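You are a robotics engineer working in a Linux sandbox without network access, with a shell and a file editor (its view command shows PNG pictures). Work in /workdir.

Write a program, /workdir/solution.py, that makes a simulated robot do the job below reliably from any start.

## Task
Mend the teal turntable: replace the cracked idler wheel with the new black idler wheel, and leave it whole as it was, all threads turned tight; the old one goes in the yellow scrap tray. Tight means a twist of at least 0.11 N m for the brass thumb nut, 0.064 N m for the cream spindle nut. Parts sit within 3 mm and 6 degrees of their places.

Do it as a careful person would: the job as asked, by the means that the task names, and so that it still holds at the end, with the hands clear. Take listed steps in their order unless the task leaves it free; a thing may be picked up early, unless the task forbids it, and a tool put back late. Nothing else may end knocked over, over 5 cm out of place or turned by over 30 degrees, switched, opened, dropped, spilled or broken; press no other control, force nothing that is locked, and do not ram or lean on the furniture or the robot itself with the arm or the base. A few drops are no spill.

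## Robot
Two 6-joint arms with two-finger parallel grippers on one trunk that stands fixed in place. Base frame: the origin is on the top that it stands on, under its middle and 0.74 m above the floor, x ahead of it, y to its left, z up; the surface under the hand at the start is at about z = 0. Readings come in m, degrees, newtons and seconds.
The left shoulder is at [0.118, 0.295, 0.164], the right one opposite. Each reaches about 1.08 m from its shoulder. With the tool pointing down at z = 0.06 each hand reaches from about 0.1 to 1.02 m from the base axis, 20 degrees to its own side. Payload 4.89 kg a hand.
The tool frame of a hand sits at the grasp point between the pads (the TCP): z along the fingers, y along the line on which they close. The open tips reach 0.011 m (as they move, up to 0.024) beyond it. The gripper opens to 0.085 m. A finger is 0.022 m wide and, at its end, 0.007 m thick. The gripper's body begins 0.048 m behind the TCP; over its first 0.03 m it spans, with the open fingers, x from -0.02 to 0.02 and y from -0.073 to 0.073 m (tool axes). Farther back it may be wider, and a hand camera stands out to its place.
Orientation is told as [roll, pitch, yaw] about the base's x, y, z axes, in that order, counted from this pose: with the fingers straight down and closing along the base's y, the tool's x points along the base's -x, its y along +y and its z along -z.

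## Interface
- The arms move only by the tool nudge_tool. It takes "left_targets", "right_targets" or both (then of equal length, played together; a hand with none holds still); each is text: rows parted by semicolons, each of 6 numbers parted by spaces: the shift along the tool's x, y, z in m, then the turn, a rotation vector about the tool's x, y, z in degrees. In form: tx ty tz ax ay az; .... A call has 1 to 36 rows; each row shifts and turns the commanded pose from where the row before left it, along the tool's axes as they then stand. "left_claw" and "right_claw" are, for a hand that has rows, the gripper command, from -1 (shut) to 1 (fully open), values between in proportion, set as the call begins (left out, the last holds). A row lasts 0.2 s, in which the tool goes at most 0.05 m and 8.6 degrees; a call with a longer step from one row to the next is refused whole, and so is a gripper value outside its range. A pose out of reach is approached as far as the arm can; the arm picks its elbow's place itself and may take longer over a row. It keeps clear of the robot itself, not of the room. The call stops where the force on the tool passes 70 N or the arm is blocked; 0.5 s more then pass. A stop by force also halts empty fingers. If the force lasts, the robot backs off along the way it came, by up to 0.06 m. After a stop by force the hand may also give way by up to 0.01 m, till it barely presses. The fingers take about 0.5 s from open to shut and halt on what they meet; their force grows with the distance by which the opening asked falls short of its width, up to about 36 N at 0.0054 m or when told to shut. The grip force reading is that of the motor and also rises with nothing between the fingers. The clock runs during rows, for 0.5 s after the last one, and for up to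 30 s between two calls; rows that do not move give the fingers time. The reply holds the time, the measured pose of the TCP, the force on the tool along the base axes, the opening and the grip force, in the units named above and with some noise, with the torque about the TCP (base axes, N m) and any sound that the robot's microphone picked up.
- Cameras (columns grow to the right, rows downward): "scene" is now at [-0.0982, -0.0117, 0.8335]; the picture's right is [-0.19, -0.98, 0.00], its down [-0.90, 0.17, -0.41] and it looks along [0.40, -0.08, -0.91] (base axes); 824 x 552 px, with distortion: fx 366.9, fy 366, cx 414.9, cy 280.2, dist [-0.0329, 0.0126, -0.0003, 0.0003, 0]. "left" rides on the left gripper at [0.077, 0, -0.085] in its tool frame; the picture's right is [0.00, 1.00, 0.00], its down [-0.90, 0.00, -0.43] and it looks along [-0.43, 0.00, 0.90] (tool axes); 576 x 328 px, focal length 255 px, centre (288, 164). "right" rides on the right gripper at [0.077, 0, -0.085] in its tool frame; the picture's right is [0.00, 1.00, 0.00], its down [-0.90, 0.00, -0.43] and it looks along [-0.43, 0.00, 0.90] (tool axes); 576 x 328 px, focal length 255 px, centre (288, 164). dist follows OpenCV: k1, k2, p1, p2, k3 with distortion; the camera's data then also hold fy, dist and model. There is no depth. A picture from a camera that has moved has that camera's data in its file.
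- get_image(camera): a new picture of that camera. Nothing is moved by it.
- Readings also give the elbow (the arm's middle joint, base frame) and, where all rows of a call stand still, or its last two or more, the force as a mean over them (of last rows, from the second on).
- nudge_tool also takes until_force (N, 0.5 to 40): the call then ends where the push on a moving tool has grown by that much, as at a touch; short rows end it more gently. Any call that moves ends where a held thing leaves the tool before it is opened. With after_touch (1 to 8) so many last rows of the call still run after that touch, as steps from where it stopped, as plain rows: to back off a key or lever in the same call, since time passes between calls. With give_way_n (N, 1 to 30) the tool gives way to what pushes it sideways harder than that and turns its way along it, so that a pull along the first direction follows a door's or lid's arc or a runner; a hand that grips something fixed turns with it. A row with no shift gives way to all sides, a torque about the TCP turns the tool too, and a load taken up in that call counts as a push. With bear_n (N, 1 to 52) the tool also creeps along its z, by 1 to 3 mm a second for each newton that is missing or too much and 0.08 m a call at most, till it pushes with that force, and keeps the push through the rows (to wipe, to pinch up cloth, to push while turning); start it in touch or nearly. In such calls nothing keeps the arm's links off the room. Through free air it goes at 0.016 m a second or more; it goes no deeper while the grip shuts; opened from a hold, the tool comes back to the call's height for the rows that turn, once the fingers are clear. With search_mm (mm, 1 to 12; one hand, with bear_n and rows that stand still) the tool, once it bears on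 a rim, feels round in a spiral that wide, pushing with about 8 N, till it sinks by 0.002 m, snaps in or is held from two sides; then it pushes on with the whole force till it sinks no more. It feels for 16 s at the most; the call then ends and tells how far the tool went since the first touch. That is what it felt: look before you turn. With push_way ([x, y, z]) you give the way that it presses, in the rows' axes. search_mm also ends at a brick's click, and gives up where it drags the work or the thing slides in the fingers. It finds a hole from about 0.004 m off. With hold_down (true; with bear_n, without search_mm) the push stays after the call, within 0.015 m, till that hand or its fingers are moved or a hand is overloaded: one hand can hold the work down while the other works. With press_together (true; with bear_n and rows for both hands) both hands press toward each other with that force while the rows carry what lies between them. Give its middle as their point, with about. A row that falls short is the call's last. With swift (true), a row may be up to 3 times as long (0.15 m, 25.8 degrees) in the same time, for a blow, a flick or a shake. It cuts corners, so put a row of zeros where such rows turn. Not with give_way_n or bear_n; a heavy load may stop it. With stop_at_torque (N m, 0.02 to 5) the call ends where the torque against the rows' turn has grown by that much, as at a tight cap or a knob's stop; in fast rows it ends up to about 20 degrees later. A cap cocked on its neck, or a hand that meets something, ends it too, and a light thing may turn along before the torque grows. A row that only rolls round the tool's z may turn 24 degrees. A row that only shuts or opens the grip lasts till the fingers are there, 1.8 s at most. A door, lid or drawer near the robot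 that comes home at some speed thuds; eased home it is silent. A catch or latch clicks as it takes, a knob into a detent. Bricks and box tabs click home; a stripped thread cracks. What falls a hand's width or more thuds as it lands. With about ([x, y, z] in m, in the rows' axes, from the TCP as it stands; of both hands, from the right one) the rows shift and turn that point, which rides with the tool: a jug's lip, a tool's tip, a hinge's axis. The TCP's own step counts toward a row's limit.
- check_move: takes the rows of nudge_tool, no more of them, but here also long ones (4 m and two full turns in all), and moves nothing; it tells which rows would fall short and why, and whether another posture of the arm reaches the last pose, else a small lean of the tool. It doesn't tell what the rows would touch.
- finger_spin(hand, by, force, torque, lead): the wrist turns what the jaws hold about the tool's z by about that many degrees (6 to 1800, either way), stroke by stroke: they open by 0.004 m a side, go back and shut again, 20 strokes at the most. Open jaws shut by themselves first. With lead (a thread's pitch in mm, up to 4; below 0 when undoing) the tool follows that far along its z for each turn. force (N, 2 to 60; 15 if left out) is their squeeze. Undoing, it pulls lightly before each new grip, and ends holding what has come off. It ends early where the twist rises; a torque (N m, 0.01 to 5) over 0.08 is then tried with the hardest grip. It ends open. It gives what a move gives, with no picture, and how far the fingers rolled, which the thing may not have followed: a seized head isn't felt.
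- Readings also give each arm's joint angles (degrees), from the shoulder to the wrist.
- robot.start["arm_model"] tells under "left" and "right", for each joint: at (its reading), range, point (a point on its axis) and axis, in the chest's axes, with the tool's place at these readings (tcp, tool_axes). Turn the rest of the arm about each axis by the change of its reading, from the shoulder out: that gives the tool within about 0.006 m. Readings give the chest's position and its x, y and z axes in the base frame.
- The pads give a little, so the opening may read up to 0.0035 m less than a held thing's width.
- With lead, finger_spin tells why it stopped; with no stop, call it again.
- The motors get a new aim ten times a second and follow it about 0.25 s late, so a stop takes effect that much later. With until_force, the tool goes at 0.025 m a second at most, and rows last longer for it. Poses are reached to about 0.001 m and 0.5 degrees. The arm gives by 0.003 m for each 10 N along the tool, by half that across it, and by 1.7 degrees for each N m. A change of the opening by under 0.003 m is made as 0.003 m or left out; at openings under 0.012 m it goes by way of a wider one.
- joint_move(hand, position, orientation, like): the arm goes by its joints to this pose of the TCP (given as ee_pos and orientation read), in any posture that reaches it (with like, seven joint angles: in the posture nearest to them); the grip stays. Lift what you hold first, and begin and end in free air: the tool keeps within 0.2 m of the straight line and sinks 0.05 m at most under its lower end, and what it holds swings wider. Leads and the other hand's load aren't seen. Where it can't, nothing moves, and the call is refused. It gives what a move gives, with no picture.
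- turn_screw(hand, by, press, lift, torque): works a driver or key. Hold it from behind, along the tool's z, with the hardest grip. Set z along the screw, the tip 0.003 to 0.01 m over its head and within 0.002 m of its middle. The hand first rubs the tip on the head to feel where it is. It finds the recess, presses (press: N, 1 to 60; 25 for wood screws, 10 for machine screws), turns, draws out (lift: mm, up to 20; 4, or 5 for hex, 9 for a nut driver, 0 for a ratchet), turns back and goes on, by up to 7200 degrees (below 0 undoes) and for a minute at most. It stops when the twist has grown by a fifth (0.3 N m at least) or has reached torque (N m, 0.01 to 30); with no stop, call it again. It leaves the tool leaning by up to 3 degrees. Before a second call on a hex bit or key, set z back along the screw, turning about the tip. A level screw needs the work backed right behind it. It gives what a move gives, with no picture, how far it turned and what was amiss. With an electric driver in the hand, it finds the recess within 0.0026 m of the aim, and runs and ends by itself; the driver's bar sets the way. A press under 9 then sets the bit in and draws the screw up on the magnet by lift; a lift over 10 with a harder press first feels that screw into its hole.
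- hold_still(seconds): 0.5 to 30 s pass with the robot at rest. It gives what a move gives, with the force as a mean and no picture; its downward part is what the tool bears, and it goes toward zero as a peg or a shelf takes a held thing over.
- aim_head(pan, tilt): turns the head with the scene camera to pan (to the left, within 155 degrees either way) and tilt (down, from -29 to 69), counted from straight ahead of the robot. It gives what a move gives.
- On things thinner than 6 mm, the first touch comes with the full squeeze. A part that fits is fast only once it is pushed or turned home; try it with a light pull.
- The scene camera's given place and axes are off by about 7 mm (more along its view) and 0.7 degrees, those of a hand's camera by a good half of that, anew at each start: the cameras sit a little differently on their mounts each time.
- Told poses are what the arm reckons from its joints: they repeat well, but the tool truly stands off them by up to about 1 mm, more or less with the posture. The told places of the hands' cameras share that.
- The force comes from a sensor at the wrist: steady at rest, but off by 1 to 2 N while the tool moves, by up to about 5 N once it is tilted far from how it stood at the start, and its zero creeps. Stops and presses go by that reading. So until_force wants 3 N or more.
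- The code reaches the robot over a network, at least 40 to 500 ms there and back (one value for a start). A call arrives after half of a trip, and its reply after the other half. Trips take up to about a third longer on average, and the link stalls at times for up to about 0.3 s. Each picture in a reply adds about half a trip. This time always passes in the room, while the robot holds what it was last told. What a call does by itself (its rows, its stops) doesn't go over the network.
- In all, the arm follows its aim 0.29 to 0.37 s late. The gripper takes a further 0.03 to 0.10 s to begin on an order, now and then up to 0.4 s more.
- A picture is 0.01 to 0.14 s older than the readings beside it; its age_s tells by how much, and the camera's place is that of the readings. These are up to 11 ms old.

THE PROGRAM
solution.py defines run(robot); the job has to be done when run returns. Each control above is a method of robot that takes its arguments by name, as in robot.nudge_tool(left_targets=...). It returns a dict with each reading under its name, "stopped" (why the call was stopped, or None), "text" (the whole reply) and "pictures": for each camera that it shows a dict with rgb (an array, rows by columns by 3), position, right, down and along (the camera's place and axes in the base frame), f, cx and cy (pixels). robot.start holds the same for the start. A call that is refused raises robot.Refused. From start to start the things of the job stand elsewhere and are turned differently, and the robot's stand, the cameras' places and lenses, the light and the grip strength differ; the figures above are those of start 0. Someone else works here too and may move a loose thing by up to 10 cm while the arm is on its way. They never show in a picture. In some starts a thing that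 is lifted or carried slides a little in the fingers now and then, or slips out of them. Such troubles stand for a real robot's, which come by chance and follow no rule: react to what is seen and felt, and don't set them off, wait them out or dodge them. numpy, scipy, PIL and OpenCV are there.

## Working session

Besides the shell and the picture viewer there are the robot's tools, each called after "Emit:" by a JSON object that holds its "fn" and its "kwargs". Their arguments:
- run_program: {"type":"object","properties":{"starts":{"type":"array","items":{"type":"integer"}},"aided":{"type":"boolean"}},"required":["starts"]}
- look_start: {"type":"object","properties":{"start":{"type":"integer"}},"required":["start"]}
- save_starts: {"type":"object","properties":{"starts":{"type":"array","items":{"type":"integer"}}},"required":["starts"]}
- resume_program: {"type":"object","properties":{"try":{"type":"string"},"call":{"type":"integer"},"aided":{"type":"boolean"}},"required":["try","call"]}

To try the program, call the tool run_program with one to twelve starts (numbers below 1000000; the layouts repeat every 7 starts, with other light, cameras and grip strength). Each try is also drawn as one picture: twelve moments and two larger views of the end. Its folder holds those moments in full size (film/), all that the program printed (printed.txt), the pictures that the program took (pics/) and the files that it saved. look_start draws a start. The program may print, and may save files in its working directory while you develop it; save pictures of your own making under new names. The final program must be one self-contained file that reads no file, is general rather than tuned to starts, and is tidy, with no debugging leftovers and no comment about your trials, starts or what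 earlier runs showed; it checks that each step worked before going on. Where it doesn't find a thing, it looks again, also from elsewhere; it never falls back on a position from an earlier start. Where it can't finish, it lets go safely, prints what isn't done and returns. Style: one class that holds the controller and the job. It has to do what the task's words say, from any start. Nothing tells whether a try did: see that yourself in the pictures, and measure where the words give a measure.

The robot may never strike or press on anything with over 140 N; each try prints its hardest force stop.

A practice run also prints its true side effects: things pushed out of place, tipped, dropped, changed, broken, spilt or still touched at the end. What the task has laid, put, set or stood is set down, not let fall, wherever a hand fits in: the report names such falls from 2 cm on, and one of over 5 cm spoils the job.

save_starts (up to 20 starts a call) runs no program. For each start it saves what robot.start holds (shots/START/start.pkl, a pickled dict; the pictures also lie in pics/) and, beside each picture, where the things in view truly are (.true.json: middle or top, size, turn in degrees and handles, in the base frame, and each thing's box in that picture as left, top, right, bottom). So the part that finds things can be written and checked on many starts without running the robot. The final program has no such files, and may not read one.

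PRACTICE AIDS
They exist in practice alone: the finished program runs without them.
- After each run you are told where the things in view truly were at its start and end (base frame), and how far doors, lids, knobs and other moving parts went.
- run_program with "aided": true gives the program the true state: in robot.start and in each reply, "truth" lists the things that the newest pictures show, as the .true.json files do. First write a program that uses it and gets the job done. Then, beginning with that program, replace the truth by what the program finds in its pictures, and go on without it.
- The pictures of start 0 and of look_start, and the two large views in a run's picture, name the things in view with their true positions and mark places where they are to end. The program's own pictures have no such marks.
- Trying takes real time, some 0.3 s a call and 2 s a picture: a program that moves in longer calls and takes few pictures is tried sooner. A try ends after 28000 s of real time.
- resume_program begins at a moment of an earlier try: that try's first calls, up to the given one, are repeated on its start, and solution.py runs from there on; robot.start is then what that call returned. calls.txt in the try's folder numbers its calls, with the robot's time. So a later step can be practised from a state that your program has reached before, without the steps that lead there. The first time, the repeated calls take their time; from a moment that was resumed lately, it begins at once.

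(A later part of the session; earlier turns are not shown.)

View /workdir/v/a.png

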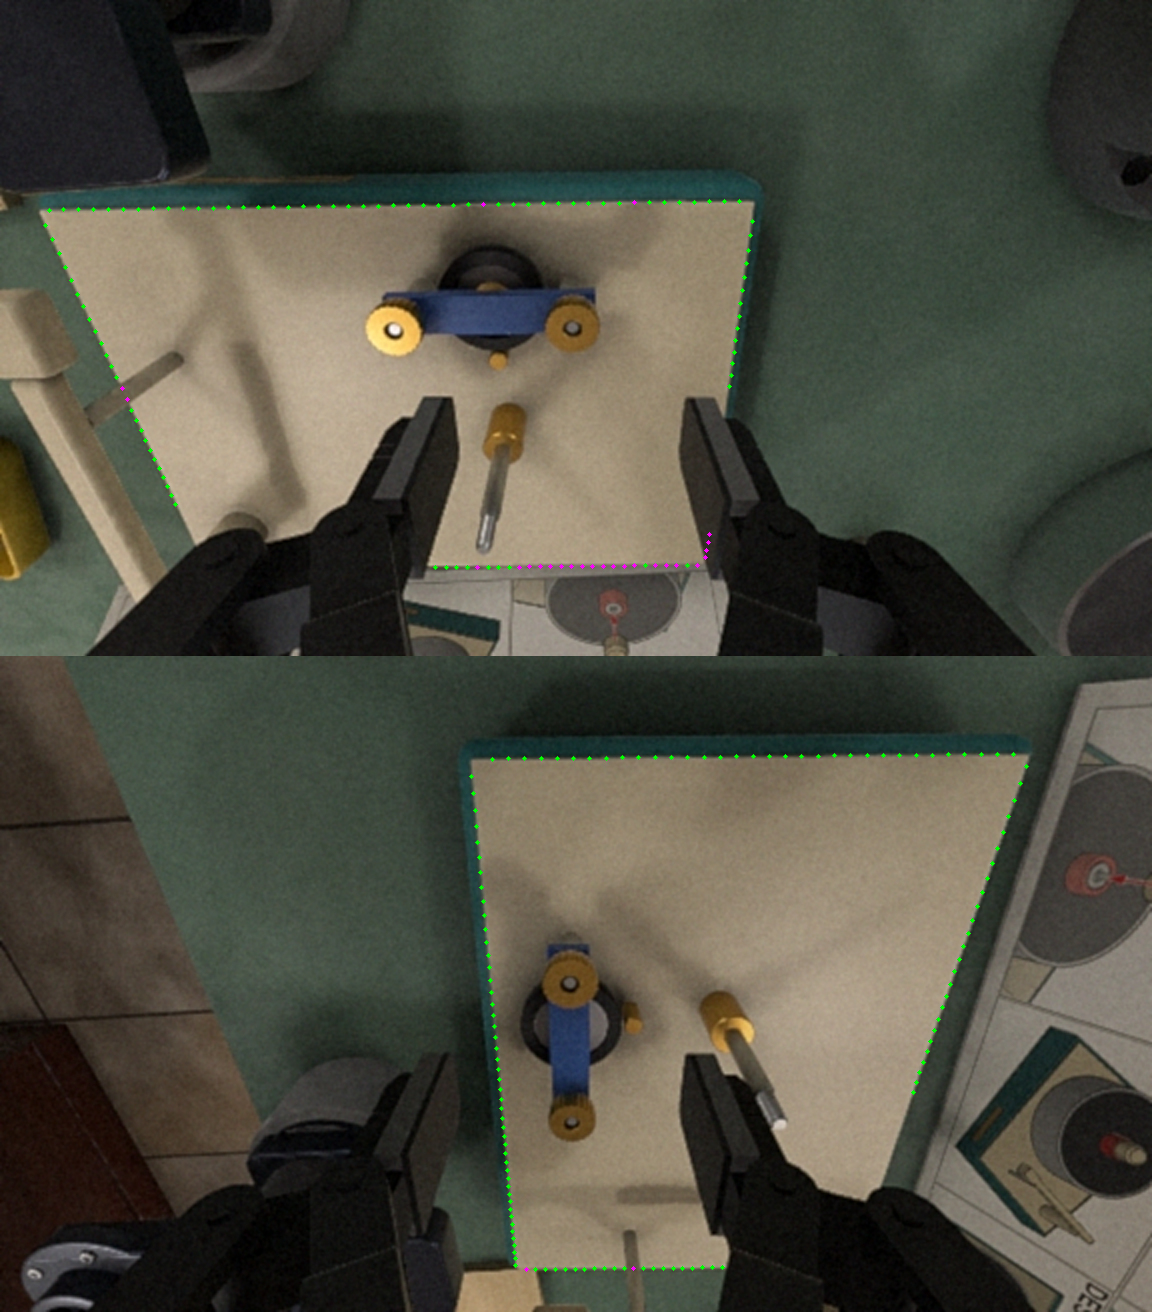

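```bash
cd /workdir; wc -l dev/core.py; sed -n 1,420p dev/core.py
```

```text
878 dev/core.py
"""Mends the teal turntable: takes it apart, swaps the idler wheel and builds it up again.

The left arm does the work. Everything is found by fitting its outline to the edges in the
pictures. A pose is (x, y, z of the foot, yaw in radians) in the base frame; lengths are in m.
"""
from types import SimpleNamespace

import cv2
import numpy as np
from scipy.ndimage import gaussian_filter1d
from scipy.spatial.transform import Rotation

# Colour mixes in which the inside of an outline is brighter than what lies round it.
DARK, LIGHT, CREAM = (-0.4, -0.4, -0.2), (0.35, 0.4, 0.25), (0.7, 0.0, -0.2)
RED, BLUE, BRASS, YELLOW = (0.7, -0.7, 0.0), (-0.7, 0.0, 0.7), (0.5, 0.2, -0.7), (0.3, 0.0, -0.3)
BROWN, STEEL = (0.9, -1.3, 0.0), (-0.9, 0.6, 0.7)

UP = np.array([0.0, 0.0, 1.0])
STILL = np.zeros(6)
FINGERS_DOWN = np.diag([-1.0, 1.0, -1.0])
FULL_OPENING = 0.0853
LOOK_OPENING = 0.058
CRUISE = 0.162          # TCP height at which the fingers and a small part clear the turntable
WRIST_LIMIT = 165.0     # usable travel of the last joint to each side, degrees
ARM_OFFSET = 0.135      # of the hand from the plane through the arm's first axis
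DECK = 0.046
PITCH = 0.001           # of all three threads
THREAD = 0.006          # the length over which a tight nut is engaged
TRIES = 10


class TurntableMender:
    """The controller and the job."""

    class Mishap(RuntimeError):
        """Something went wrong that calls for another look and another try."""

    def __init__(self, robot):
        self.robot = robot
        self.reading = robot.start
        self.camera_fix = np.zeros(6)
        self.held = None
        self.mishaps = 0
        self.describe_things()

    # ------------------------------------------------------------------ the job

    def run(self):
        steps = [
            ("find the turntable", self.get_ready),
            ("take off the cream spindle nut", lambda: self.take_off(self.spindle_nut)),
            ("take off the red centre ring", lambda: self.take_off(self.ring)),
            ("take off the platter", lambda: self.take_off(self.platter)),
            ("take off the first brass thumb nut", lambda: self.take_off(self.thumb_nuts[0])),
            ("take off the second brass thumb nut", lambda: self.take_off(self.thumb_nuts[1])),
            ("take off the blue keeper bar", lambda: self.take_off(self.bar)),
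            ("put the cracked wheel in the scrap tray", lambda: self.take_off(self.old_wheel)),
            ("fit the new wheel", lambda: self.put_on(self.new_wheel)),
            ("fit the blue keeper bar", lambda: self.put_on(self.bar)),
            ("screw on the first brass thumb nut", lambda: self.put_on(self.thumb_nuts[0])),
            ("screw on the second brass thumb nut", lambda: self.put_on(self.thumb_nuts[1])),
            ("fit the platter", lambda: self.put_on(self.platter)),
            ("fit the red centre ring", lambda: self.put_on(self.ring)),
            ("screw on the cream spindle nut", lambda: self.put_on(self.spindle_nut)),
        ]
        for number, (_, step) in enumerate(steps):
            try:
                self.mishaps = 0
                step()
            except (RuntimeError, self.robot.Refused) as trouble:
                print(f"Stopped: {trouble}. Not done: {'; '.join(name for name, _ in steps[number:])}.")
                break
        else:
            print("The turntable is mended.")
        self.withdraw()

    def get_ready(self):
        self.clear_right_arm()
        self.choose_parking()
        scene = self.look("scene")
        for thing in (self.platter, self.tray, self.new_wheel):
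            thing.pose = self.spot_from_afar(scene, thing)
        self.find_chassis(self.calibrate())

    def take_off(self, part):
        """Frees a part and sets it down in its place, until it is seen to lie there."""
        for _ in range(TRIES):
            try:
                if not self.held:
                    self.locate(part)
                    if self.is_parked(part):
                        return
                    self.take(part)
                self.park(part)
            except self.Mishap as mishap:
                self.recover(mishap)
        raise RuntimeError(f"the {part.name} could not be set aside")

    def put_on(self, part):
        """Brings a part to its seat and, if it is a nut, screws it tight, until it is seen to be home."""
        for _ in range(TRIES):
            try:
                if self.held:
                    self.insert(part)
                    continue
                self.locate(part)
                if self.is_home(part):
                    return
                if part.fitted and not part.tight:
                    self.screw_tight(part)
                else:
                    self.take(part)
            except self.Mishap as mishap:
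                self.recover(mishap)
        raise RuntimeError(f"the {part.name} would not go on")

    def recover(self, mishap):
        print(f"Trying again: {mishap}.")
        self.mishaps += 1
        try:
            self.rise(self.held.cruise if self.held else CRUISE)
        except self.Mishap as further:
            print(f"Then {further}.")

    def withdraw(self):
        """Sets down what is held and takes the hand well clear."""
        for way_out in (self.park, self.set_down):
            try:
                if self.held:
                    way_out(self.held)
            except (RuntimeError, self.robot.Refused) as trouble:
                print(f"While letting go, {trouble}.")
        self.rise(0.3)

    # ------------------------------------------------------------------ the things

    def describe_things(self):
        """Outlines and measures. Seats and places on the deck are given from the spindle, with x
        toward the tone arm and y away from the idler."""
        circle, box = self.circle, self.box

        def thing(name, outlines, **more):
            usual = dict(pose=None, symmetry=0, seat=None, fitted=False, twist=0, tight=False, parking=None,
                         on_deck=None, turn=0, cruise=CRUISE, twin=None)
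            return SimpleNamespace(name=name, outline=np.vstack(outlines), **{**usual, **more})

        def drum(r, low, high, tone):
            return np.vstack([circle(r, high, -1, tone), circle(r, low, 1, tone)])

        def face(shape, *measures, tone):
            """A top face, whose near edge stands out against the part's own shaded wall."""
            return np.vstack([shape(*measures, -1, tone), shape(*measures, 1, np.add(tone, (0.1, 0.25, 0.1)))])

        self.mat = circle(0.0887, 0.042, 0, DARK)
        self.deck = box(-0.105, 0.181, -0.103, 0.103, DECK, 0, CREAM, 0.006)
        self.deck_with_platter = np.vstack([self.deck[np.linalg.norm(self.deck[:, :2], axis=1) > 0.125],
                                            circle(0.0887, 0.094, 0, DARK)])
        self.chassis = thing("turntable", [self.deck_with_platter], symmetry=2 * np.pi, floors=[0.0], height=DECK)
        self.tray = thing("scrap tray", [box(-0.06, 0.06, -0.05, 0.05, 0.024, side, YELLOW, 0.01) for side in (0, -1)],
                          symmetry=np.pi, floors=[0.0], height=0.025)
        # tips: height of the fingertips over the foot; entry: height at which the foot meets its peg;
        # floors: heights at which the foot may rest; turn: degrees by which the grip avoids the neighbours.
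        self.spindle_nut = thing(
            "cream spindle nut", [drum(0.0158, 0.001, 0.015, LIGHT), circle(0.012, 0.0183, 1, LIGHT)[::2]],
            width=0.032, height=0.018, tips=0.003, seat=(0, 0, 0.11), entry=0.124, twist=0.064,
            floors=[0.0, DECK, 0.094, 0.116])
        self.ring = thing(
            "red centre ring", [face(circle, 0.0189, 0.015, tone=RED), circle(0.0126, 0.015, 1, np.negative(RED))],
            width=0.038, height=0.015, tips=0.002, seat=(0, 0, 0.094), entry=0.11, floors=[0.0, DECK, 0.094])
        self.platter = thing(
            "platter", [self.mat, circle(0.0118, 0.0576, 0, LIGHT), circle(0.0196, 0.042, 1, LIGHT)],
            width=0.024, height=0.057, tips=0.044, seat=(0, 0, 0.052), entry=0.107, cruise=0.215, floors=[0.052, 0.0])
        self.thumb_nuts = [thing(
            "brass thumb nut", [face(circle, 0.0095, 0.012, tone=BRASS), circle(0.0033, 0.012, 0, DARK)],
            width=0.02, height=0.012, tips=0.002, seat=(x, -0.0668, 0.0745), entry=0.085, twist=0.11, on_deck=place,
            floors=[DECK, 0.0, 0.062, 0.08]) for x, place in ((0.032, (0.072, 0.066)), (-0.032, (0.032, 0.072)))]
        self.bar = thing(
            "blue keeper bar", [face(box, -0.0397, 0.0397, -0.0079, 0.0079, 0.006, tone=BLUE)],
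            width=0.016, height=0.006, tips=0.0008, seat=(0, -0.0668, 0.0685), entry=0.085, symmetry=np.pi,
            on_deck=(-0.045, 0.072), floors=[DECK, 0.0, 0.0685])
        self.old_wheel, self.new_wheel = [thing(
            name, [tyre, circle(0.0158, 0.0093, 0, disc), face(circle, 0.0079, 0.016, tone=BRASS)],
            width=0.044, height=0.016, tips=0.001, seat=(0, -0.0668, 0.052), entry=0.069, turn=45, floors=floors,
            on_deck=(-0.07, 0.0))
            for name, tyre, disc, floors in (
                ("cracked idler wheel", face(circle, 0.0217, 0.0102, tone=BROWN), STEEL, [0.004, 0.0, DECK, 0.052]),
                ("black idler wheel", drum(0.0217, 0.0012, 0.0102, DARK), LIGHT, [0.016, 0.0, DECK, 0.052]))]
        for part in (self.spindle_nut, self.ring, self.platter, *self.thumb_nuts, self.bar, self.old_wheel):
            part.fitted = True
        for one, other in (self.thumb_nuts, (self.old_wheel, self.new_wheel)):
            one.twin, other.twin = other, one

    def on_chassis(self, x, y, z):
        """The pose of a place that is given in the turntable's own axes."""
        pose = self.chassis.pose
        return np.r_[pose[:2] + Rotation.from_rotvec(UP * pose[3]).apply([x, y, 0])[:2], z, pose[3]]

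    def seat(self, part):
        return self.on_chassis(*part.seat)

    def is_seated(self, part):
        """Whether the part's measured pose is on its seat; a nut may stand anywhere on its thread."""
        off = part.pose - self.seat(part)
        square = not part.symmetry or abs(np.sin(off[3])) < 0.06
        return square and np.linalg.norm(off[:2]) < 0.0025 and -0.002 < off[2] < (THREAD + 0.003 if part.twist else 0.002)

    def is_home(self, part):
        return part.fitted and (not part.twist or part.tight and part.pose[2] < part.seat[2] + 0.0025)

    def is_parked(self, part):
        if part.fitted or part.parking is None:
            return False
        if part is self.old_wheel:
            self.locate(self.tray)
            off = Rotation.from_rotvec(-UP * self.tray.pose[3]).apply(part.pose[:3] - self.tray.pose[:3])
            return np.all(np.abs(off) < [0.04, 0.03, 0.008])
        return np.linalg.norm(part.pose[:2] - part.parking[:2]) < 0.02 and abs(part.pose[2] - part.parking[2]) < 0.004

    def grip_yaw(self, part, pose):
        """The hand's yaw, in degrees, for a part at this pose; round loose parts get another one after a mishap."""
        on_deck = self.chassis.pose is not None and np.linalg.norm(pose[:2] - self.chassis.pose[:2]) < 0.13
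        yaw = np.degrees(pose[3]) if part.symmetry else np.degrees(self.chassis.pose[3]) + part.turn if on_deck else -90.0
        if not part.symmetry and not self.held and self.mishaps > 1 and np.linalg.norm((pose - self.seat(part))[:2]) > 0.005:
            yaw += (0, 90, 45, 135)[(self.mishaps - 1) % 4]
        yaw = (yaw + 140) % 180 - 140
        return yaw if self.wrist_can(yaw, pose) else yaw + 180

    def grip_point(self, part):
        return part.pose[:3] + UP * (part.tips + self.tip(part.width))

    # ------------------------------------------------------------------ handling

    def take(self, part):
        """Gets a part into the hand and up to the carrying height."""
        self.straddle(part)
        if part.fitted and part.twist:
            self.unscrew(part)
        else:
            self.grip(part)
        self.held = part
        self.lift(part)

    def straddle(self, part):
        """Lowers the open fingers round a part."""
        point, yaw = self.grip_point(part), self.grip_yaw(part, part.pose)
        self.travel(point, yaw, opening=part.width + (0.009 if part.turn else 0.012))
        self.approach(point + UP * (part.height - part.tips + 0.003), yaw)
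        if self.feel_down(self.tcp[2] - point[2], 5, 0.004):
            raise self.Mishap(f"the fingers touched something before they were round the {part.name}")

    def grip(self, part):
        """Shuts the fingers on a part and notes where it is in the hand."""
        self.play([STILL] * 2, opening=0)
        if not self.grips(part):
            self.release(part)
            raise self.Mishap(f"the fingers missed the {part.name}")
        part.offset = (part.pose[:3] - self.tcp) @ self.axes * [1, 0, 1]

    def grips(self, part):
        return -0.004 < self.reading["left_opening"] - part.width < 0.002 and self.reading["left_grip_force"] > 8

    def release(self, part):
        self.held = None
        self.play([STILL] * 2, opening=part.width + 0.009)
        self.shift(UP * (part.height - part.tips + 0.004), step=0.01)

    def lift(self, part):
        """Draws the held part gently off what it sits on and up to the carrying height."""
        on_peg = np.linalg.norm(part.pose[:2] - self.seat(part)[:2]) < 0.01
        start = self.tcp[2]
        part.fitted = part.tight = False
        if not self.shift(UP * max(part.entry - part.pose[2] + 0.003 if on_peg else 0.0, 0.012), 0.003, until_force=10):
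            self.feel_down(max(self.tcp[2] - start, 0.001), 4, 0.002)
            self.release(part)
            raise self.Mishap(f"the {part.name} is held fast")
        self.rise(part.cruise)

    def check_hold(self, part):
        """Looks whether the part has slid in the fingers and allows for it; false if it hangs askew."""
        view = self.look()
        view.discs = []
        pose, quality = self.fit([view], part.outline, np.r_[part.pose, 0, 0], [0.0005, 0.0005, 0.005, 0, 0.1, 0.1], 16)
        if quality > 0.5 and np.linalg.norm(pose[:3] - part.pose[:3]) > 0.0012:
            part.offset = (pose[:3] - self.tcp) @ self.axes * [1, 0, 1]
            self.follow(part)
        return quality < 0.5 or np.linalg.norm(pose[4:]) < np.radians(5)

    def hand_for(self, part, point, yaw):
        """Where the TCP has to be for the held part's foot to be at a point."""
        return point[:3] - self.tool_axes(yaw) @ part.offset

    def park(self, part):
        """Sets the held part down in its place on the table, on the deck or in the tray."""
        if part is self.old_wheel:
            self.locate(self.tray)
            part.parking = self.tray.pose + [0, 0, 0.004, 0]
        elif part.on_deck:
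            part.parking = self.on_chassis(*part.on_deck, DECK)
        self.travel(part.parking, self.grip_yaw(part, part.parking), part.cruise)
        self.check_hold(part)
        self.set_down(part, part.parking[2])

    def set_down(self, part, floor=None):
        """Lowers the held part until it rests, on this floor if one is given, and lets go of it."""
        gap = part.pose[2] - (floor or 0.0)
        if not self.feel_down(max(gap - 0.01, 0.001), 5, 0.005):
            self.feel_down(0.018, 3, 0.002)
        if floor is not None and part.pose[2] > floor + 0.009:
            raise self.Mishap(f"something lies where the {part.name} is to go")
        self.release(part)

    def insert(self, part):
        """Lowers the held part onto its peg and lets go of it there; if it does not go on, sets it aside again."""
        for _ in range(2):
            if part is not self.platter:
                self.locate_seat(part)
            seat = self.seat(part)
            home, yaw = seat[2] + (THREAD if part.twist else 0), self.grip_yaw(part, seat)
            if part is self.platter:
                self.travel(seat, yaw, part.cruise)
            if not self.check_hold(part):
                break
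            self.approach(self.hand_for(part, np.r_[seat[:2], part.entry + 0.004], yaw), yaw)
            self.feel_down(part.pose[2] - home + 0.005, 6, 0.003 if part is self.platter else 0.0015)
            if part.pose[2] > home + 0.002:
                self.play([STILL] * 2, bear_n=8, search_mm=3)
            if part.pose[2] < home + 0.002:
                part.fitted = True
                return self.release(part)
            self.lift(part)
        self.park(part)
        self.locate_seat(part)

    # ------------------------------------------------------------------ threads

    def regrip(self, nut, wrist):
        """Opens, winds the wrist back to this angle and grips the nut at its present height."""
        self.play([STILL] + self.roll_rows(self.wrist - wrist), opening=nut.width + 0.008)
        rise = self.grip_point(nut)[2] - self.tcp[2]
        if abs(rise) > 0.0013:
            self.shift(UP * rise)
        self.grip(nut)

    def turn_nut(self, nut, degrees, **options):
        """Turns the gripped nut clockwise (below 0: undoes it), following the thread; gives the turn made."""
        before = self.wrist
        degrees = np.clip(degrees, before - WRIST_LIMIT, before + WRIST_LIMIT)
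        self.play(self.roll_rows(degrees, PITCH * degrees / 360), **options)
        turned = before - self.wrist
        nut.pose[2] = np.clip(nut.pose[2] - PITCH * turned / 360, nut.seat[2], nut.seat[2] + THREAD)
        return turned

    def comes_off(self, nut):
        """Pulls lightly at the gripped nut and tells whether it follows."""
        before = self.tcp[2]
        return self.shift(UP * 0.005, 0.0007, until_force=5) and self.tcp[2] > before + 0.002

    def unscrew(self, nut):
        for _ in range(14):
            self.regrip(nut, -WRIST_LIMIT)
            self.turn_nut(nut, -2 * WRIST_LIMIT)
            if nut.pose[2] > nut.seat[2] + THREAD - 0.0003 and self.comes_off(nut):
                return self.follow(nut)
        self.release(nut)
        raise RuntimeError(f"the {nut.name} does not come off")

    def screw_tight(self, nut):
        """Screws down a nut that sits on its stud; if its thread does not catch, lifts it off again."""
        self.straddle(nut)
        turned, caught = 0.0, False
        for stroke in range(14):
            self.regrip(nut, WRIST_LIMIT)
            turned += self.turn_nut(nut, 2 * WRIST_LIMIT, **({"stop_at_torque": 0.07} if stroke else {"bear_n": 4}))
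            if self.reading["stopped"] and self.tighten(nut):
                nut.tight = True
                break
            if turned > 600 and not caught:
                if self.comes_off(nut):
                    self.held = nut
                    return self.lift(nut)
                caught = True
        self.release(nut)

    def tighten(self, nut):
        """Turns the gripped nut on in small steps; true once its twist is well above what is asked."""
        if self.wrist < 70 - WRIST_LIMIT:
            self.regrip(nut, 0)
        twists = []
        while len(twists) < 4 or len(twists) < 14 and max(twists) > 0.05:
            self.turn_nut(nut, 5)
            twists.append(self.reading["left_torque"][2])
            if sum(twist > 1.35 * nut.twist for twist in twists) == 3:
                return True
        return False

    # ------------------------------------------------------------------ finding

    def spot_from_afar(self, scene, thing):
        found = self.spot(scene, thing, np.array([0.25, 0.0, 0.0, 0.0]), 0.5, thing.floors[:1], np.pi, least=0.45)
        return next(filter(self.can_reach, found), None)

    def choose_parking(self):
        """Picks bare patches of table, within easy reach, for the platter, the spindle nut and the ring."""
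        base = self.arm_base("left")
        self.travel(base + [0.29, -0.02], 0, 0.36)
        view, cell = self.look(), 0.005
        ground = np.stack([*np.meshgrid(base[0] + np.arange(0.1, 0.65, cell), base[1] + np.arange(-0.35, 0.35, cell)),
                           np.zeros((140, 110))], -1)
        uv = self.project(view, ground).astype(np.float32)
        rgb = cv2.remap(cv2.blur(view.rgb, (3, 3)), uv[..., 0], uv[..., 1], cv2.INTER_LINEAR) + 4
        hue, seen = np.log(rgb[..., ::2] / rgb[..., 1:2]), self.in_sight(view, ground)
        table = np.median(hue[seen & (hue[..., 0] < -0.12)], axis=0)
        bare = seen & (np.linalg.norm(hue - table, axis=-1) < 0.16)
        bare = cv2.medianBlur(bare.astype(np.uint8), 3)
        room = cv2.distanceTransform(np.pad(bare, 1), cv2.DIST_L2, 5)[1:-1, 1:-1] * cell
        xy = ground[..., :2]
        spare = np.where(np.linalg.norm(xy - base, axis=-1) > 0.32, 0.0, -1.0)
        for part, wanted, radius in ((self.platter, 0.12, 0.094), (self.spindle_nut, 0.1, 0.016), (self.ring, 0.1, 0.019)):
            side = 0.03 if part is self.platter else -0.03
            merit = spare + np.minimum(room, wanted) + side * (xy[..., 1] - base[1]) - 0.02 * (xy[..., 0] - base[0])
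```

```bash
cd /workdir; sed -n 420,880p dev/core.py
```

```text
            merit = spare + np.minimum(room, wanted) + side * (xy[..., 1] - base[1]) - 0.02 * (xy[..., 0] - base[0])
            best = np.unravel_index(np.argmax(merit), merit.shape)
            if room[best] < radius + 0.01:
                raise RuntimeError(f"there is no room on the table for the {part.name}")
            part.parking = np.r_[xy[best], 0, 0]
            room = np.minimum(room, np.linalg.norm(xy - xy[best], axis=-1) - radius + 0.05)

    def calibrate(self):
        """Finds how the hand camera sits on its mount, from views of the platter's mat, and gives these."""
        for guess, yaw, height in self.places_to_look(self.platter):
            self.travel(guess, yaw, max(height, 0.24))
            found = self.spot(self.look(), self.platter, guess, 0.15, self.platter.floors[:1], least=0.0)
            if not found:
                continue
            views = []
            for yaw, off in ((-90, [0, 0, 0.22]), (-90, [0, 0, CRUISE]), (0, [0, 0, CRUISE]), (90, [0, 0, CRUISE]),
                             (90, [0.02, 0.02, 0.22])):
                self.go((np.r_[found[0][:2], 0] + off, yaw))
                views.append(self.look())
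            start = np.r_[found[0][:2], self.platter.seat[2], 0]
            self.platter.pose, quality = self.fit(views, self.mat, start, [0.02, 0.02, 0, 0], 16, calibrate=True)
            if quality > 0.85:
                return views
            self.camera_fix = np.zeros(6)
        raise RuntimeError("the platter was not found")

    def find_chassis(self, views):
        """Finds which way the turntable faces under its platter."""
        fits = [self.fit(views, self.chassis.outline, pose + [0, 0, 0, flip], [0.001, 0.001, 0, 0.05], 8)
                for view in views[:3] for pose in self.spot(view, self.chassis, self.platter.pose, 0.002, [0.0], np.pi)
                for flip in (0, np.pi)]
        if not fits:
            raise RuntimeError("the turntable's deck was not found")
        self.chassis.pose = max(fits, key=lambda fit: fit[1])[0]

    def places_to_look(self, thing):
        """Poses, with a yaw and a height for the hand: where the thing was last seen, where the scene
        camera sees it, and then all over the bench."""
        if thing.pose is not None:
            last, yaw = thing.pose.copy(), self.grip_yaw(thing, thing.pose)
            yield last, self.other_yaw(yaw, last), CRUISE
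            yield last, yaw, CRUISE
            yield last, 60.0, 0.25
        pose = self.spot_from_afar(self.look("scene"), thing)
        if pose is not None:
            yield pose, self.grip_yaw(thing, pose), 0.25
        for x, y in ((0.2, 0.05), (0.33, 0.3), (0.36, 0.5), (0.2, -0.2), (0.05, -0.28)):
            for yaw in (-60.0, 60.0):
                yield np.array([x, y, 0, 0 if thing.pose is None else thing.pose[3]]), yaw, 0.3

    def locate(self, thing):
        """Finds a thing and measures its pose from two views above it."""
        if thing.fitted:
            views, guess = self.locate_seat(thing), self.seat(thing)
            if thing.twist and thing.pose is not None:
                guess[2] = thing.pose[2]
            thing.pose = guess
            thing.fitted = self.measure(thing, views, guess) and self.is_seated(thing)
            if thing.fitted:
                return
        for guess, yaw, height in self.places_to_look(thing):
            self.travel(guess, yaw, height, None if self.held else LOOK_OPENING)
            view = self.look()
            wide = 0.6 if thing is self.chassis else np.pi
            for radius, floors, swing in ((0.012, [guess[2]], 0.1), (0.85 * height, thing.floors, wide)):
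                for pose in filter(self.can_reach, self.spot(view, thing, guess, radius, floors, swing)[:2]):
                    if self.measure(thing, self.two_views(pose, self.grip_yaw(thing, pose), view), pose):
                        thing.fitted = thing.seat is not None and self.is_seated(thing)
                        return
        raise RuntimeError(f"the {thing.name} was not found")

    def measure(self, thing, views, guess):
        """Fits a thing's pose to the views; false if they do not show it there."""
        spread = np.array([0.004, 0.004, 0.004, 0.1 * bool(thing.symmetry)])
        pose, quality = self.fit(views, thing.outline, guess, spread, 8)
        if quality < 0.6:
            return False
        floor = min(thing.floors, key=lambda z: abs(z - pose[2]))
        if abs(floor - pose[2]) < 0.002:
            pose = self.fit(views, thing.outline, np.r_[pose[:2], floor, pose[3]], spread * [1, 1, 0, 1], 2.5)[0]
        thing.pose = pose
        return True

    def locate_seat(self, part):
        """Measures the turntable anew from two views above a part's seat, and gives these views."""
        self.chassis.outline = self.deck_with_platter if self.platter.fitted else self.deck
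        for least in (0.8, 0.65, 0.65):
            seat = self.seat(part)
            views = self.two_views(seat, self.grip_yaw(part, seat))
            pose, quality = self.fit(views, self.chassis.outline, self.chassis.pose, [0.005, 0.005, 0.001, 0.05], 16)
            if quality > least:
                self.chassis.pose = pose
                return views
            self.locate(self.chassis)
        raise RuntimeError("the turntable was not found")

    def other_yaw(self, yaw, point):
        """A yaw a quarter turn from this one."""
        return yaw - 90 if yaw > -45 and self.wrist_can(yaw - 90, point) else yaw + 90

    def two_views(self, pose, yaw, first=None):
        """Two pictures from above a pose, a quarter turn apart, the last at this yaw; `first` is the
        picture just taken, which serves if it is from the right place."""
        if first is None or np.linalg.norm(self.tcp - np.r_[pose[:2], CRUISE]) > 0.015 or abs(self.yaw - yaw) < 60:
            self.travel(pose, self.other_yaw(yaw, pose), opening=None if self.held else LOOK_OPENING)
            first = self.look()
        self.travel(pose, yaw)
        return [first, self.look()]

    def spot(self, view, thing, centre, radius, floors, swing=0.0, least=0.55):
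        """The poses, best first, at which a view shows the thing, within a radius and a swing of yaw of a pose."""
        size = np.linalg.norm(thing.outline[:, :2], axis=1).max()
        scale = view.f[0] / np.linalg.norm(view.pos - np.r_[centre[:2], floors[0] + thing.height])
        blur = np.clip(size * scale / 16, 1.0, 5.0)
        pitch = 1.4 * blur / scale
        line = np.arange(-np.ceil(radius / pitch), np.ceil(radius / pitch) + 1) * pitch
        grid = np.stack(np.meshgrid(line, line), -1).reshape(-1, 2)
        grid = grid[np.linalg.norm(grid, axis=1) < radius + pitch] + centre[:2]
        swing = min(swing, thing.symmetry / 2)
        yaws = centre[3] + np.linspace(-swing, swing, 1 + 2 * int(np.ceil(swing * size / pitch / 2)))
        rows = thing.outline[np.linspace(0, len(thing.outline) - 1, 64).astype(int)]
        smooth = cv2.GaussianBlur(view.rgb, (0, 0), blur)
        fields = {}
        for tone in set(map(tuple, rows[:, 10:])):
            slope = np.dstack(np.gradient(smooth @ np.float32(tone))[::-1])
            fields[tone] = slope / (np.linalg.norm(slope, axis=2, keepdims=True) + np.float32(2.5 / blur))
        trials = []
        for z in floors:
            for yaw in yaws:
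                score = self.agreement(view, fields, rows, np.c_[grid, np.full(len(grid), z)], yaw)
                trials += [(score[i], np.r_[grid[i], z, yaw]) for i in np.argsort(-score)[:40]]
        found, tried = [], []
        for score, pose in sorted(trials, key=lambda trial: -trial[0]):
            if len(tried) == 6 or score < 0.2:
                break
            if any(np.linalg.norm(pose[:3] - other[:3]) < 0.4 * size for other in tried):
                continue
            tried.append(pose)
            spread = [3 * pitch, 3 * pitch, 0.002 if view.tool else 0.03, 3 * pitch / size * bool(thing.symmetry)]
            pose, quality = self.fit([view], thing.outline, pose, spread, 3 * blur)
            twin = thing.twin and (self.seat(thing.twin) if thing.twin.fitted and self.chassis.pose is not None else thing.twin.pose)
            if quality >= least and (twin is None or np.linalg.norm(pose[:2] - twin[:2]) > 0.7 * thing.width):
                found.append((quality + score, pose))
        return [pose for _, pose in sorted(found, key=lambda entry: -entry[0])]

    def agreement(self, view, fields, rows, places, yaw):
        """For each place, how well the picture's slopes run across an outline that stands there."""
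        total, count = np.zeros(len(places)), np.zeros(len(places))
        for row, p, t, n in zip(rows, *self.placed(rows, np.array([0, 0, 0, yaw]))):
            points = places + p
            uv = self.project(view, points)
            along = self.project(view, points + 1e-4 * t) - uv
            inward = np.c_[along[:, 1], -along[:, 0]] / (np.linalg.norm(along, axis=1, keepdims=True) + 1e-9)
            used = (row[9] * ((view.pos - points) @ n) >= 0) & np.all((uv > 0) & (uv < np.array(view.rgb.shape[1::-1]) - 1), 1)
            column, line = np.rint(uv[used]).astype(int).T
            total[used] += np.sum(fields[tuple(row[10:])][line, column] * inward[used], 1)
            count += used
        return total / np.maximum(count, 0.4 * len(rows))

    # ------------------------------------------------------------------ outlines

    @staticmethod
    def circle(r, z, side, tone):
        """Rows of point, tangent, outward normal, side (1 near, -1 far, 0 all) and inner tone."""
        n = int(np.clip(r / 0.0004, 20, 120))
        a = (np.arange(n) + 0.5) * 2 * np.pi / n
        c, s, o = np.cos(a), np.sin(a), np.zeros(n)
        return np.c_[r * c, r * s, o + z, -s, c, o, c, s, o, o + side, np.tile(tone, (n, 1))]

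    @staticmethod
    def box(x0, x1, y0, y1, z, side, tone, pitch=0.002):
        """The same rows for a level rectangle, without its corners."""
        corners = np.array([[x0, y0, z], [x1, y0, z], [x1, y1, z], [x0, y1, z]])
        rows = []
        for a, b in zip(corners, np.roll(corners, -1, 0)):
            length = np.linalg.norm(b - a)
            t = (b - a) / length
            rows += [np.r_[a + t * d, t, t[1], -t[0], 0, side, tone] for d in np.arange(pitch, length - pitch / 2, pitch)]
        return np.array(rows)

    @staticmethod
    def placed(outline, pose):
        """An outline's points, tangents and normals at a pose, which may add a lean about x and y."""
        turn = Rotation.from_euler("zxy", np.r_[pose[3:], 0, 0][:3]).as_matrix()
        return outline[:, :3] @ turn.T + pose[:3], outline[:, 3:6] @ turn.T, outline[:, 6:9] @ turn.T

    # ------------------------------------------------------------------ seeing

    def look(self, camera="left"):
        picture = self.robot.get_image(camera=camera)["pictures"][camera]
        view = SimpleNamespace(
            rgb=picture["rgb"].astype(np.float32), told_pos=np.array(picture["position"], float),
            told_axes=np.array([picture["right"], picture["down"], picture["along"]], float),
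            f=np.array([picture["f"], picture.get("fy", picture["f"])]),
            centre=np.array([picture["cx"], picture["cy"]]) - 0.5, dist=picture.get("dist"), tool=None)
        if camera != "left":
            return self.mount(view, np.zeros(6))
        view.tool, view.opening = (self.tcp, self.axes), self.reading["left_opening"]
        view.discs = []
        if self.held:
            size = np.linalg.norm(self.held.outline[:, :2], axis=1).max()
            view.discs += [(self.held.pose[:3] + UP * z, size + 0.001) for z in (0, self.held.height)]
        return self.mount(view, self.camera_fix)

    @staticmethod
    def mount(view, fix):
        """Sets a view's camera from its told place and the correction `fix` (shift, turn)."""
        view.pos = view.told_pos + fix[:3] @ view.told_axes
        view.axes = Rotation.from_rotvec(fix[3:]).as_matrix().T @ view.told_axes
        return view

    @staticmethod
    def project(view, points):
        q = (points - view.pos) @ view.axes.T
        uv = q[..., :2] / np.maximum(q[..., 2:], 1e-3)
        if view.dist is not None:
            r2 = np.minimum(np.sum(uv ** 2, -1, keepdims=True), 2.5)
            uv = uv * (1 + r2 * (view.dist[0] + r2 * view.dist[1]))
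        return uv * view.f + view.centre

    def in_sight(self, view, points):
        """Which points lie in the picture and not behind the fingers or the held part."""
        uv = self.project(view, points)
        seen = np.all((uv > 3) & (uv < np.array(view.rgb.shape[1::-1]) - 4), -1)
        if view.tool is None:
            return seen
        for centre, radius in view.discs:
            share = (view.pos[2] - centre[2]) / np.maximum(view.pos[2] - points[..., 2:], 1e-3)
            off = view.pos + share * (points - view.pos) - centre
            seen &= (share[..., 0] > 1) | (np.linalg.norm(off, axis=-1) > radius)
        tcp, axes = view.tool
        eye, p = (view.pos - tcp) @ axes, (points - tcp) @ axes
        tip, inner = self.tip(view.opening), view.opening / 2 - 0.001
        for back in (-0.001, 0.006, 0.014, 0.024, 0.036, 0.05, 0.07):
            share = (tip - back - eye[2]) / np.maximum(p[..., 2] - eye[2], 1e-3)
            x, y = eye[0] + share * (p[..., 0] - eye[0]), np.abs(eye[1] + share * (p[..., 1] - eye[1]))
            seen &= ~((share < 1.02) & (np.abs(x) < (0.021 if back > 0.03 else 0.013))
                      & (y > (0 if back > 0.06 else inner)) & (y < inner + 0.011 + 0.7 * back))
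        return seen

    def edges(self, view, outline, pose, reach):
        """Looks across the outline for the picture's edges, up to `reach` pixels to each side."""
        p, t, n = self.placed(outline, pose)
        ray = view.pos - p
        facing = np.sum(n * ray, 1) / np.linalg.norm(ray, axis=1)
        used = np.flatnonzero(self.in_sight(view, p) & ((outline[:, 9] == 0) | (outline[:, 9] * facing > 0.02)))
        if len(used) == 0:
            return used, np.zeros((0, 2)), np.zeros((0, 2)), np.zeros(0)
        uv = self.project(view, p[used])
        along = self.project(view, p[used] + 1e-4 * t[used]) - uv
        along /= np.linalg.norm(along, axis=1, keepdims=True) + 1e-9
        across = np.c_[along[:, 1], -along[:, 0]]
        across *= np.sign(np.sum(across * (self.project(view, p[used] + 1e-4 * n[used]) - uv), 1))[:, None]
        steps = np.arange(-reach - 1.5, reach + 1.51, 0.25)
        profile = 0
        for k in (-1, 0, 1):
            m = (uv[:, None] + steps[:, None] * across[:, None] + k * along[:, None]).astype(np.float32)
            profile = profile + cv2.remap(view.rgb, m[..., 0], m[..., 1], cv2.INTER_CUBIC, borderMode=cv2.BORDER_REPLICATE)
        slope = gaussian_filter1d(profile, 2.0, axis=1, order=1) * 4 / 3
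        strength = -np.einsum("nsc,nc->ns", slope, outline[used, 10:])
        peak = (strength[:, 1:-1] > strength[:, :-2]) & (strength[:, 1:-1] >= strength[:, 2:])
        merit = peak * strength[:, 1:-1] * np.exp(-0.5 * (steps[1:-1] / reach) ** 2) * (np.abs(steps[1:-1]) < reach + 0.5)
        i, k = np.argmax(merit, 1) + 1, np.arange(len(used))
        a, b, c = strength[k, i - 1], strength[k, i], strength[k, i + 1]
        offset = steps[i] + 0.25 * np.clip(0.5 * (a - c) / np.minimum(a - 2 * b + c, -1e-6), -1, 1)
        return used, uv + offset[:, None] * across, across, np.clip((b - 1.5) / 6, 0, 1) * (merit.max(1) > 0)

    def fit(self, views, outline, pose, spread, reach=4.0, calibrate=False):
        """Moves an outline onto the edges in the views; `spread` says how far each pose value may go.

        Gives the pose and the share of the outline in sight that lies on an edge."""
        pose, spread = np.array(pose, float), np.array(spread, float)
        free = np.flatnonzero(spread > 0)
        start, scale = pose[free], spread[free]
        if calibrate:
            start, scale = np.r_[start, np.zeros(6)], np.r_[scale, 0.004, 0.004, 0.008, [0.007] * 3]
        x = np.zeros(len(start))

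        def apply(x):
            values = start + x * scale
            pose[free] = values[:len(free)]
            if calibrate:
                self.camera_fix = values[len(free):]
                for view in views:
                    self.mount(view, self.camera_fix)

        def misses(x):
            apply(x)
            points = self.placed(outline, pose)[0]
            return np.concatenate([np.sum((self.project(view, points[used]) - uv) * across, 1)
                                   for view, (used, uv, across, _) in zip(views, found)])

        apply(x)
        for width in [w for w in (16.0, 8.0, 4.0, 2.5) if w <= reach] + [1.5, 1.5]:
            found = [self.edges(view, outline, pose, width) for view in views]
            trust = np.concatenate([entry[3] for entry in found])
            if trust.sum() < 5:
                return pose, 0.0
            miss = misses(x)
            slope = np.stack([(misses(x + 1e-3 * e) - miss) * 1e3 for e in np.eye(len(x))], 1)
            step = np.zeros(len(x))
            for soft in (1.0, 0.6, 0.4, 0.3, 0.25, 0.25):
                weight = trust / (1 + ((miss + slope @ step) / (soft * width)) ** 2) ** 2 / (0.3 * width) ** 2
                step = -np.linalg.solve((slope.T * weight) @ slope + np.eye(len(x)), (slope.T * weight) @ miss + x)
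            x = x + step
            apply(x)
        on_edge = (np.abs(misses(x)) < 0.8) * np.minimum(2 * trust, 1)
        return pose, float(on_edge.sum() / max(len(on_edge), 0.2 * len(outline) * len(views)))

    # ------------------------------------------------------------------ moving

    @property
    def tcp(self):
        return np.array(self.reading["left_ee_pos"], float)

    @property
    def axes(self):
        return self.tool_axes(*self.reading["left_orientation"][::-1])

    @property
    def wrist(self):
        return self.reading["left_joint angles"][-1]

    @property
    def yaw(self):
        """The hand's yaw in degrees, counted on through whole turns as the wrist is wound."""
        yaw = self.reading["left_orientation"][2]
        return yaw + 360 * round((self.wrist - self.reading["left_joint angles"][0] - yaw) / 360)

    @property
    def force(self):
        return np.array(self.reading.get("left_mean force", self.reading["left_ft_force"]), float)

    @staticmethod
    def tool_axes(yaw, pitch=0.0, roll=0.0):
        return Rotation.from_euler("xyz", [roll, pitch, yaw], degrees=True).as_matrix() @ FINGERS_DOWN

    @staticmethod
    def tip(opening):
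        """How far the fingertips reach beyond the TCP at this opening."""
        return float(np.interp(opening, [0.016, 0.032, 0.044, 0.06, 0.085], [0.0243, 0.0233, 0.022, 0.019, 0.011]))

    def arm_base(self, hand):
        """Where an arm's first, upright axis meets the table."""
        start = self.robot.start
        return np.array(start["arm_model"][hand]["point"][0][:2]) + start["chest position"][:2]

    def can_reach(self, point):
        """Whether the left hand gets over a point, clear of the robot's own column."""
        return 0.2 < np.linalg.norm(point[:2] - self.arm_base("left")) < 0.9 and np.linalg.norm(point[:2]) > 0.1

    def wrist_can(self, yaw, point):
        """Whether the last joint reaches this yaw over a point, given how the arm is swung there."""
        out = point[:2] - self.arm_base("left")
        swing = np.degrees(np.arctan2(out[1], out[0]) + np.arcsin(min(ARM_OFFSET / np.linalg.norm(out), 1.0)))
        return abs(yaw - swing) < WRIST_LIMIT - 5

    def play(self, rows, opening=None, hand="left", **options):
        """Runs rows on a hand, in as many calls as it takes; false if a call was stopped."""
        if opening is not None:
            options[hand + "_claw"] = float(np.clip(2 * opening / FULL_OPENING - 1, -1, 1))
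        for first in range(0, len(rows), 36):
            options[hand + "_targets"] = "; ".join(" ".join(f"{v:.6f}" for v in row) for row in rows[first:first + 36])
            self.reading = self.robot.nudge_tool(**options)
            if self.held:
                self.follow(self.held)
            if self.reading["stopped"]:
                return False
        return True

    def follow(self, part):
        """Keeps the held part's pose up to date and notices when it is gone."""
        part.pose = np.r_[self.tcp + self.axes @ part.offset, np.radians(self.yaw)]
        if not self.grips(part):
            self.held = None
            raise self.Mishap(f"the {part.name} slipped out of the fingers")

    @staticmethod
    def line_rows(start, axes, end, end_axes, step=0.048):
        """Rows for a straight move with an even turn."""
        turn = Rotation.from_matrix(axes.T @ end_axes).as_rotvec(degrees=True)
        n = int(max(1, np.ceil(np.linalg.norm(end - start) / step), np.ceil(np.linalg.norm(turn) / 8.4)))
        return [np.r_[(end - start) / n @ axes @ Rotation.from_rotvec(turn * k / n, degrees=True).as_matrix(), turn / n]
                for k in range(n)]

    @staticmethod
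    def roll_rows(degrees, advance=0.0):
        """Rows that turn the hand clockwise, seen from above, while it advances along its fingers."""
        n = int(max(1, np.ceil(abs(degrees) / 24)))
        return [np.array([0, 0, advance, 0, 0, degrees]) / n] * n

    def go(self, *stops, opening=None):
        """Moves the hand, fingers down, through (point, yaw) stops and lets it settle."""
        point, axes, yaw, rows = self.tcp, self.axes, self.yaw, []
        for end, end_yaw in stops:
            on_the_way = min(8.0 * np.ceil(np.linalg.norm(end - point) / 0.048), 120.0)
            beforehand = np.sign(yaw - end_yaw) * max(abs(yaw - end_yaw) - on_the_way, 0.0)
            if beforehand:
                rows += self.roll_rows(beforehand)
                axes = axes @ Rotation.from_rotvec(UP * beforehand, degrees=True).as_matrix()
            rows += self.line_rows(point, axes, end, self.tool_axes(end_yaw))
            point, axes, yaw = end, self.tool_axes(end_yaw), end_yaw
        self.play(rows + [STILL], opening)
        if np.linalg.norm(self.tcp - point) > 0.006 or abs(self.yaw - yaw) > 4:
            raise self.Mishap("the hand did not get to its place")

    def shift(self, by, step=0.048, rest=0, **options):
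        n = int(max(1, np.ceil(np.linalg.norm(by) / step)))
        return self.play([np.r_[by @ self.tool_axes(self.yaw) / n, 0, 0, 0]] * n + [STILL] * rest, **options)

    def rise(self, height):
        self.shift(UP * max(height - self.tcp[2], 0.0), rest=1)

    def feel_down(self, depth, force, step):
        """Lowers the hand by up to this depth; true if it touched something."""
        return not self.shift(-UP * depth, step, until_force=force)

    def travel(self, to, yaw, height=CRUISE, opening=None):
        """Goes to above a place: up, across, round the robot's column and the arm's own base, and down."""
        start, end = self.tcp, np.r_[to[:2], height]
        level = max(start[2], height)
        stops = [(np.r_[start[:2], level], self.yaw)] if start[2] < level - 0.003 else []
        way = end[:2] - start[:2]
        for centre, room in ((np.zeros(2), 0.2), (self.arm_base("left"), 0.275)):
            share = (centre - start[:2]) @ way / (way @ way + 1e-9)
            out = start[:2] + share * way - centre
            if 0.1 < share < 0.9 and np.linalg.norm(way) > 0.15 and np.linalg.norm(out) < room + 0.04:
                stops.append((np.r_[centre + out * room / np.linalg.norm(out), level], self.yaw + share * (yaw - self.yaw)))
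        if np.linalg.norm(way) > 0.03 and level > height + 0.003:
            stops.append((np.r_[end[:2], level], yaw))
        self.go(*stops, (end, yaw), opening=opening)

    def approach(self, point, yaw):
        """Feels down to just above a point, then comes onto it until the hand stands truly over it."""
        if self.tcp[2] > point[2] + 0.008 and self.feel_down(self.tcp[2] - point[2] - 0.004, 6, 0.005):
            raise self.Mishap("something is in the way of the hand")
        for _ in range(4):
            self.go((point + UP * 0.004, yaw), (point, yaw))
            if np.linalg.norm((self.tcp - point)[:2]) < 0.00035 and abs(self.yaw - yaw) < 0.45:
                return

    def clear_right_arm(self):
        """Swings the idle right arm, high over everything, round to the robot's back."""
        base = self.arm_base("right")
        point, axes = np.array(self.reading["right_ee_pos"]), self.tool_axes(*self.reading["right_orientation"][::-1])
        stops = [(np.r_[point[:2], 0.45], axes)]
        for yaw in (0, -40, -80, -120):
            stops.append((np.r_[base, 0] + Rotation.from_rotvec(UP * yaw, degrees=True).apply([0.45, 0.127, 0.45]),
                          self.tool_axes(yaw)))
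        rows = []
        for end, end_axes in stops:
            rows += self.line_rows(point, axes, end, end_axes)
            point, axes = end, end_axes
        if not self.play(rows, hand="right"):
            raise RuntimeError("the right arm could not be moved out of the way")


def run(robot):
    TurntableMender(robot).run()
```

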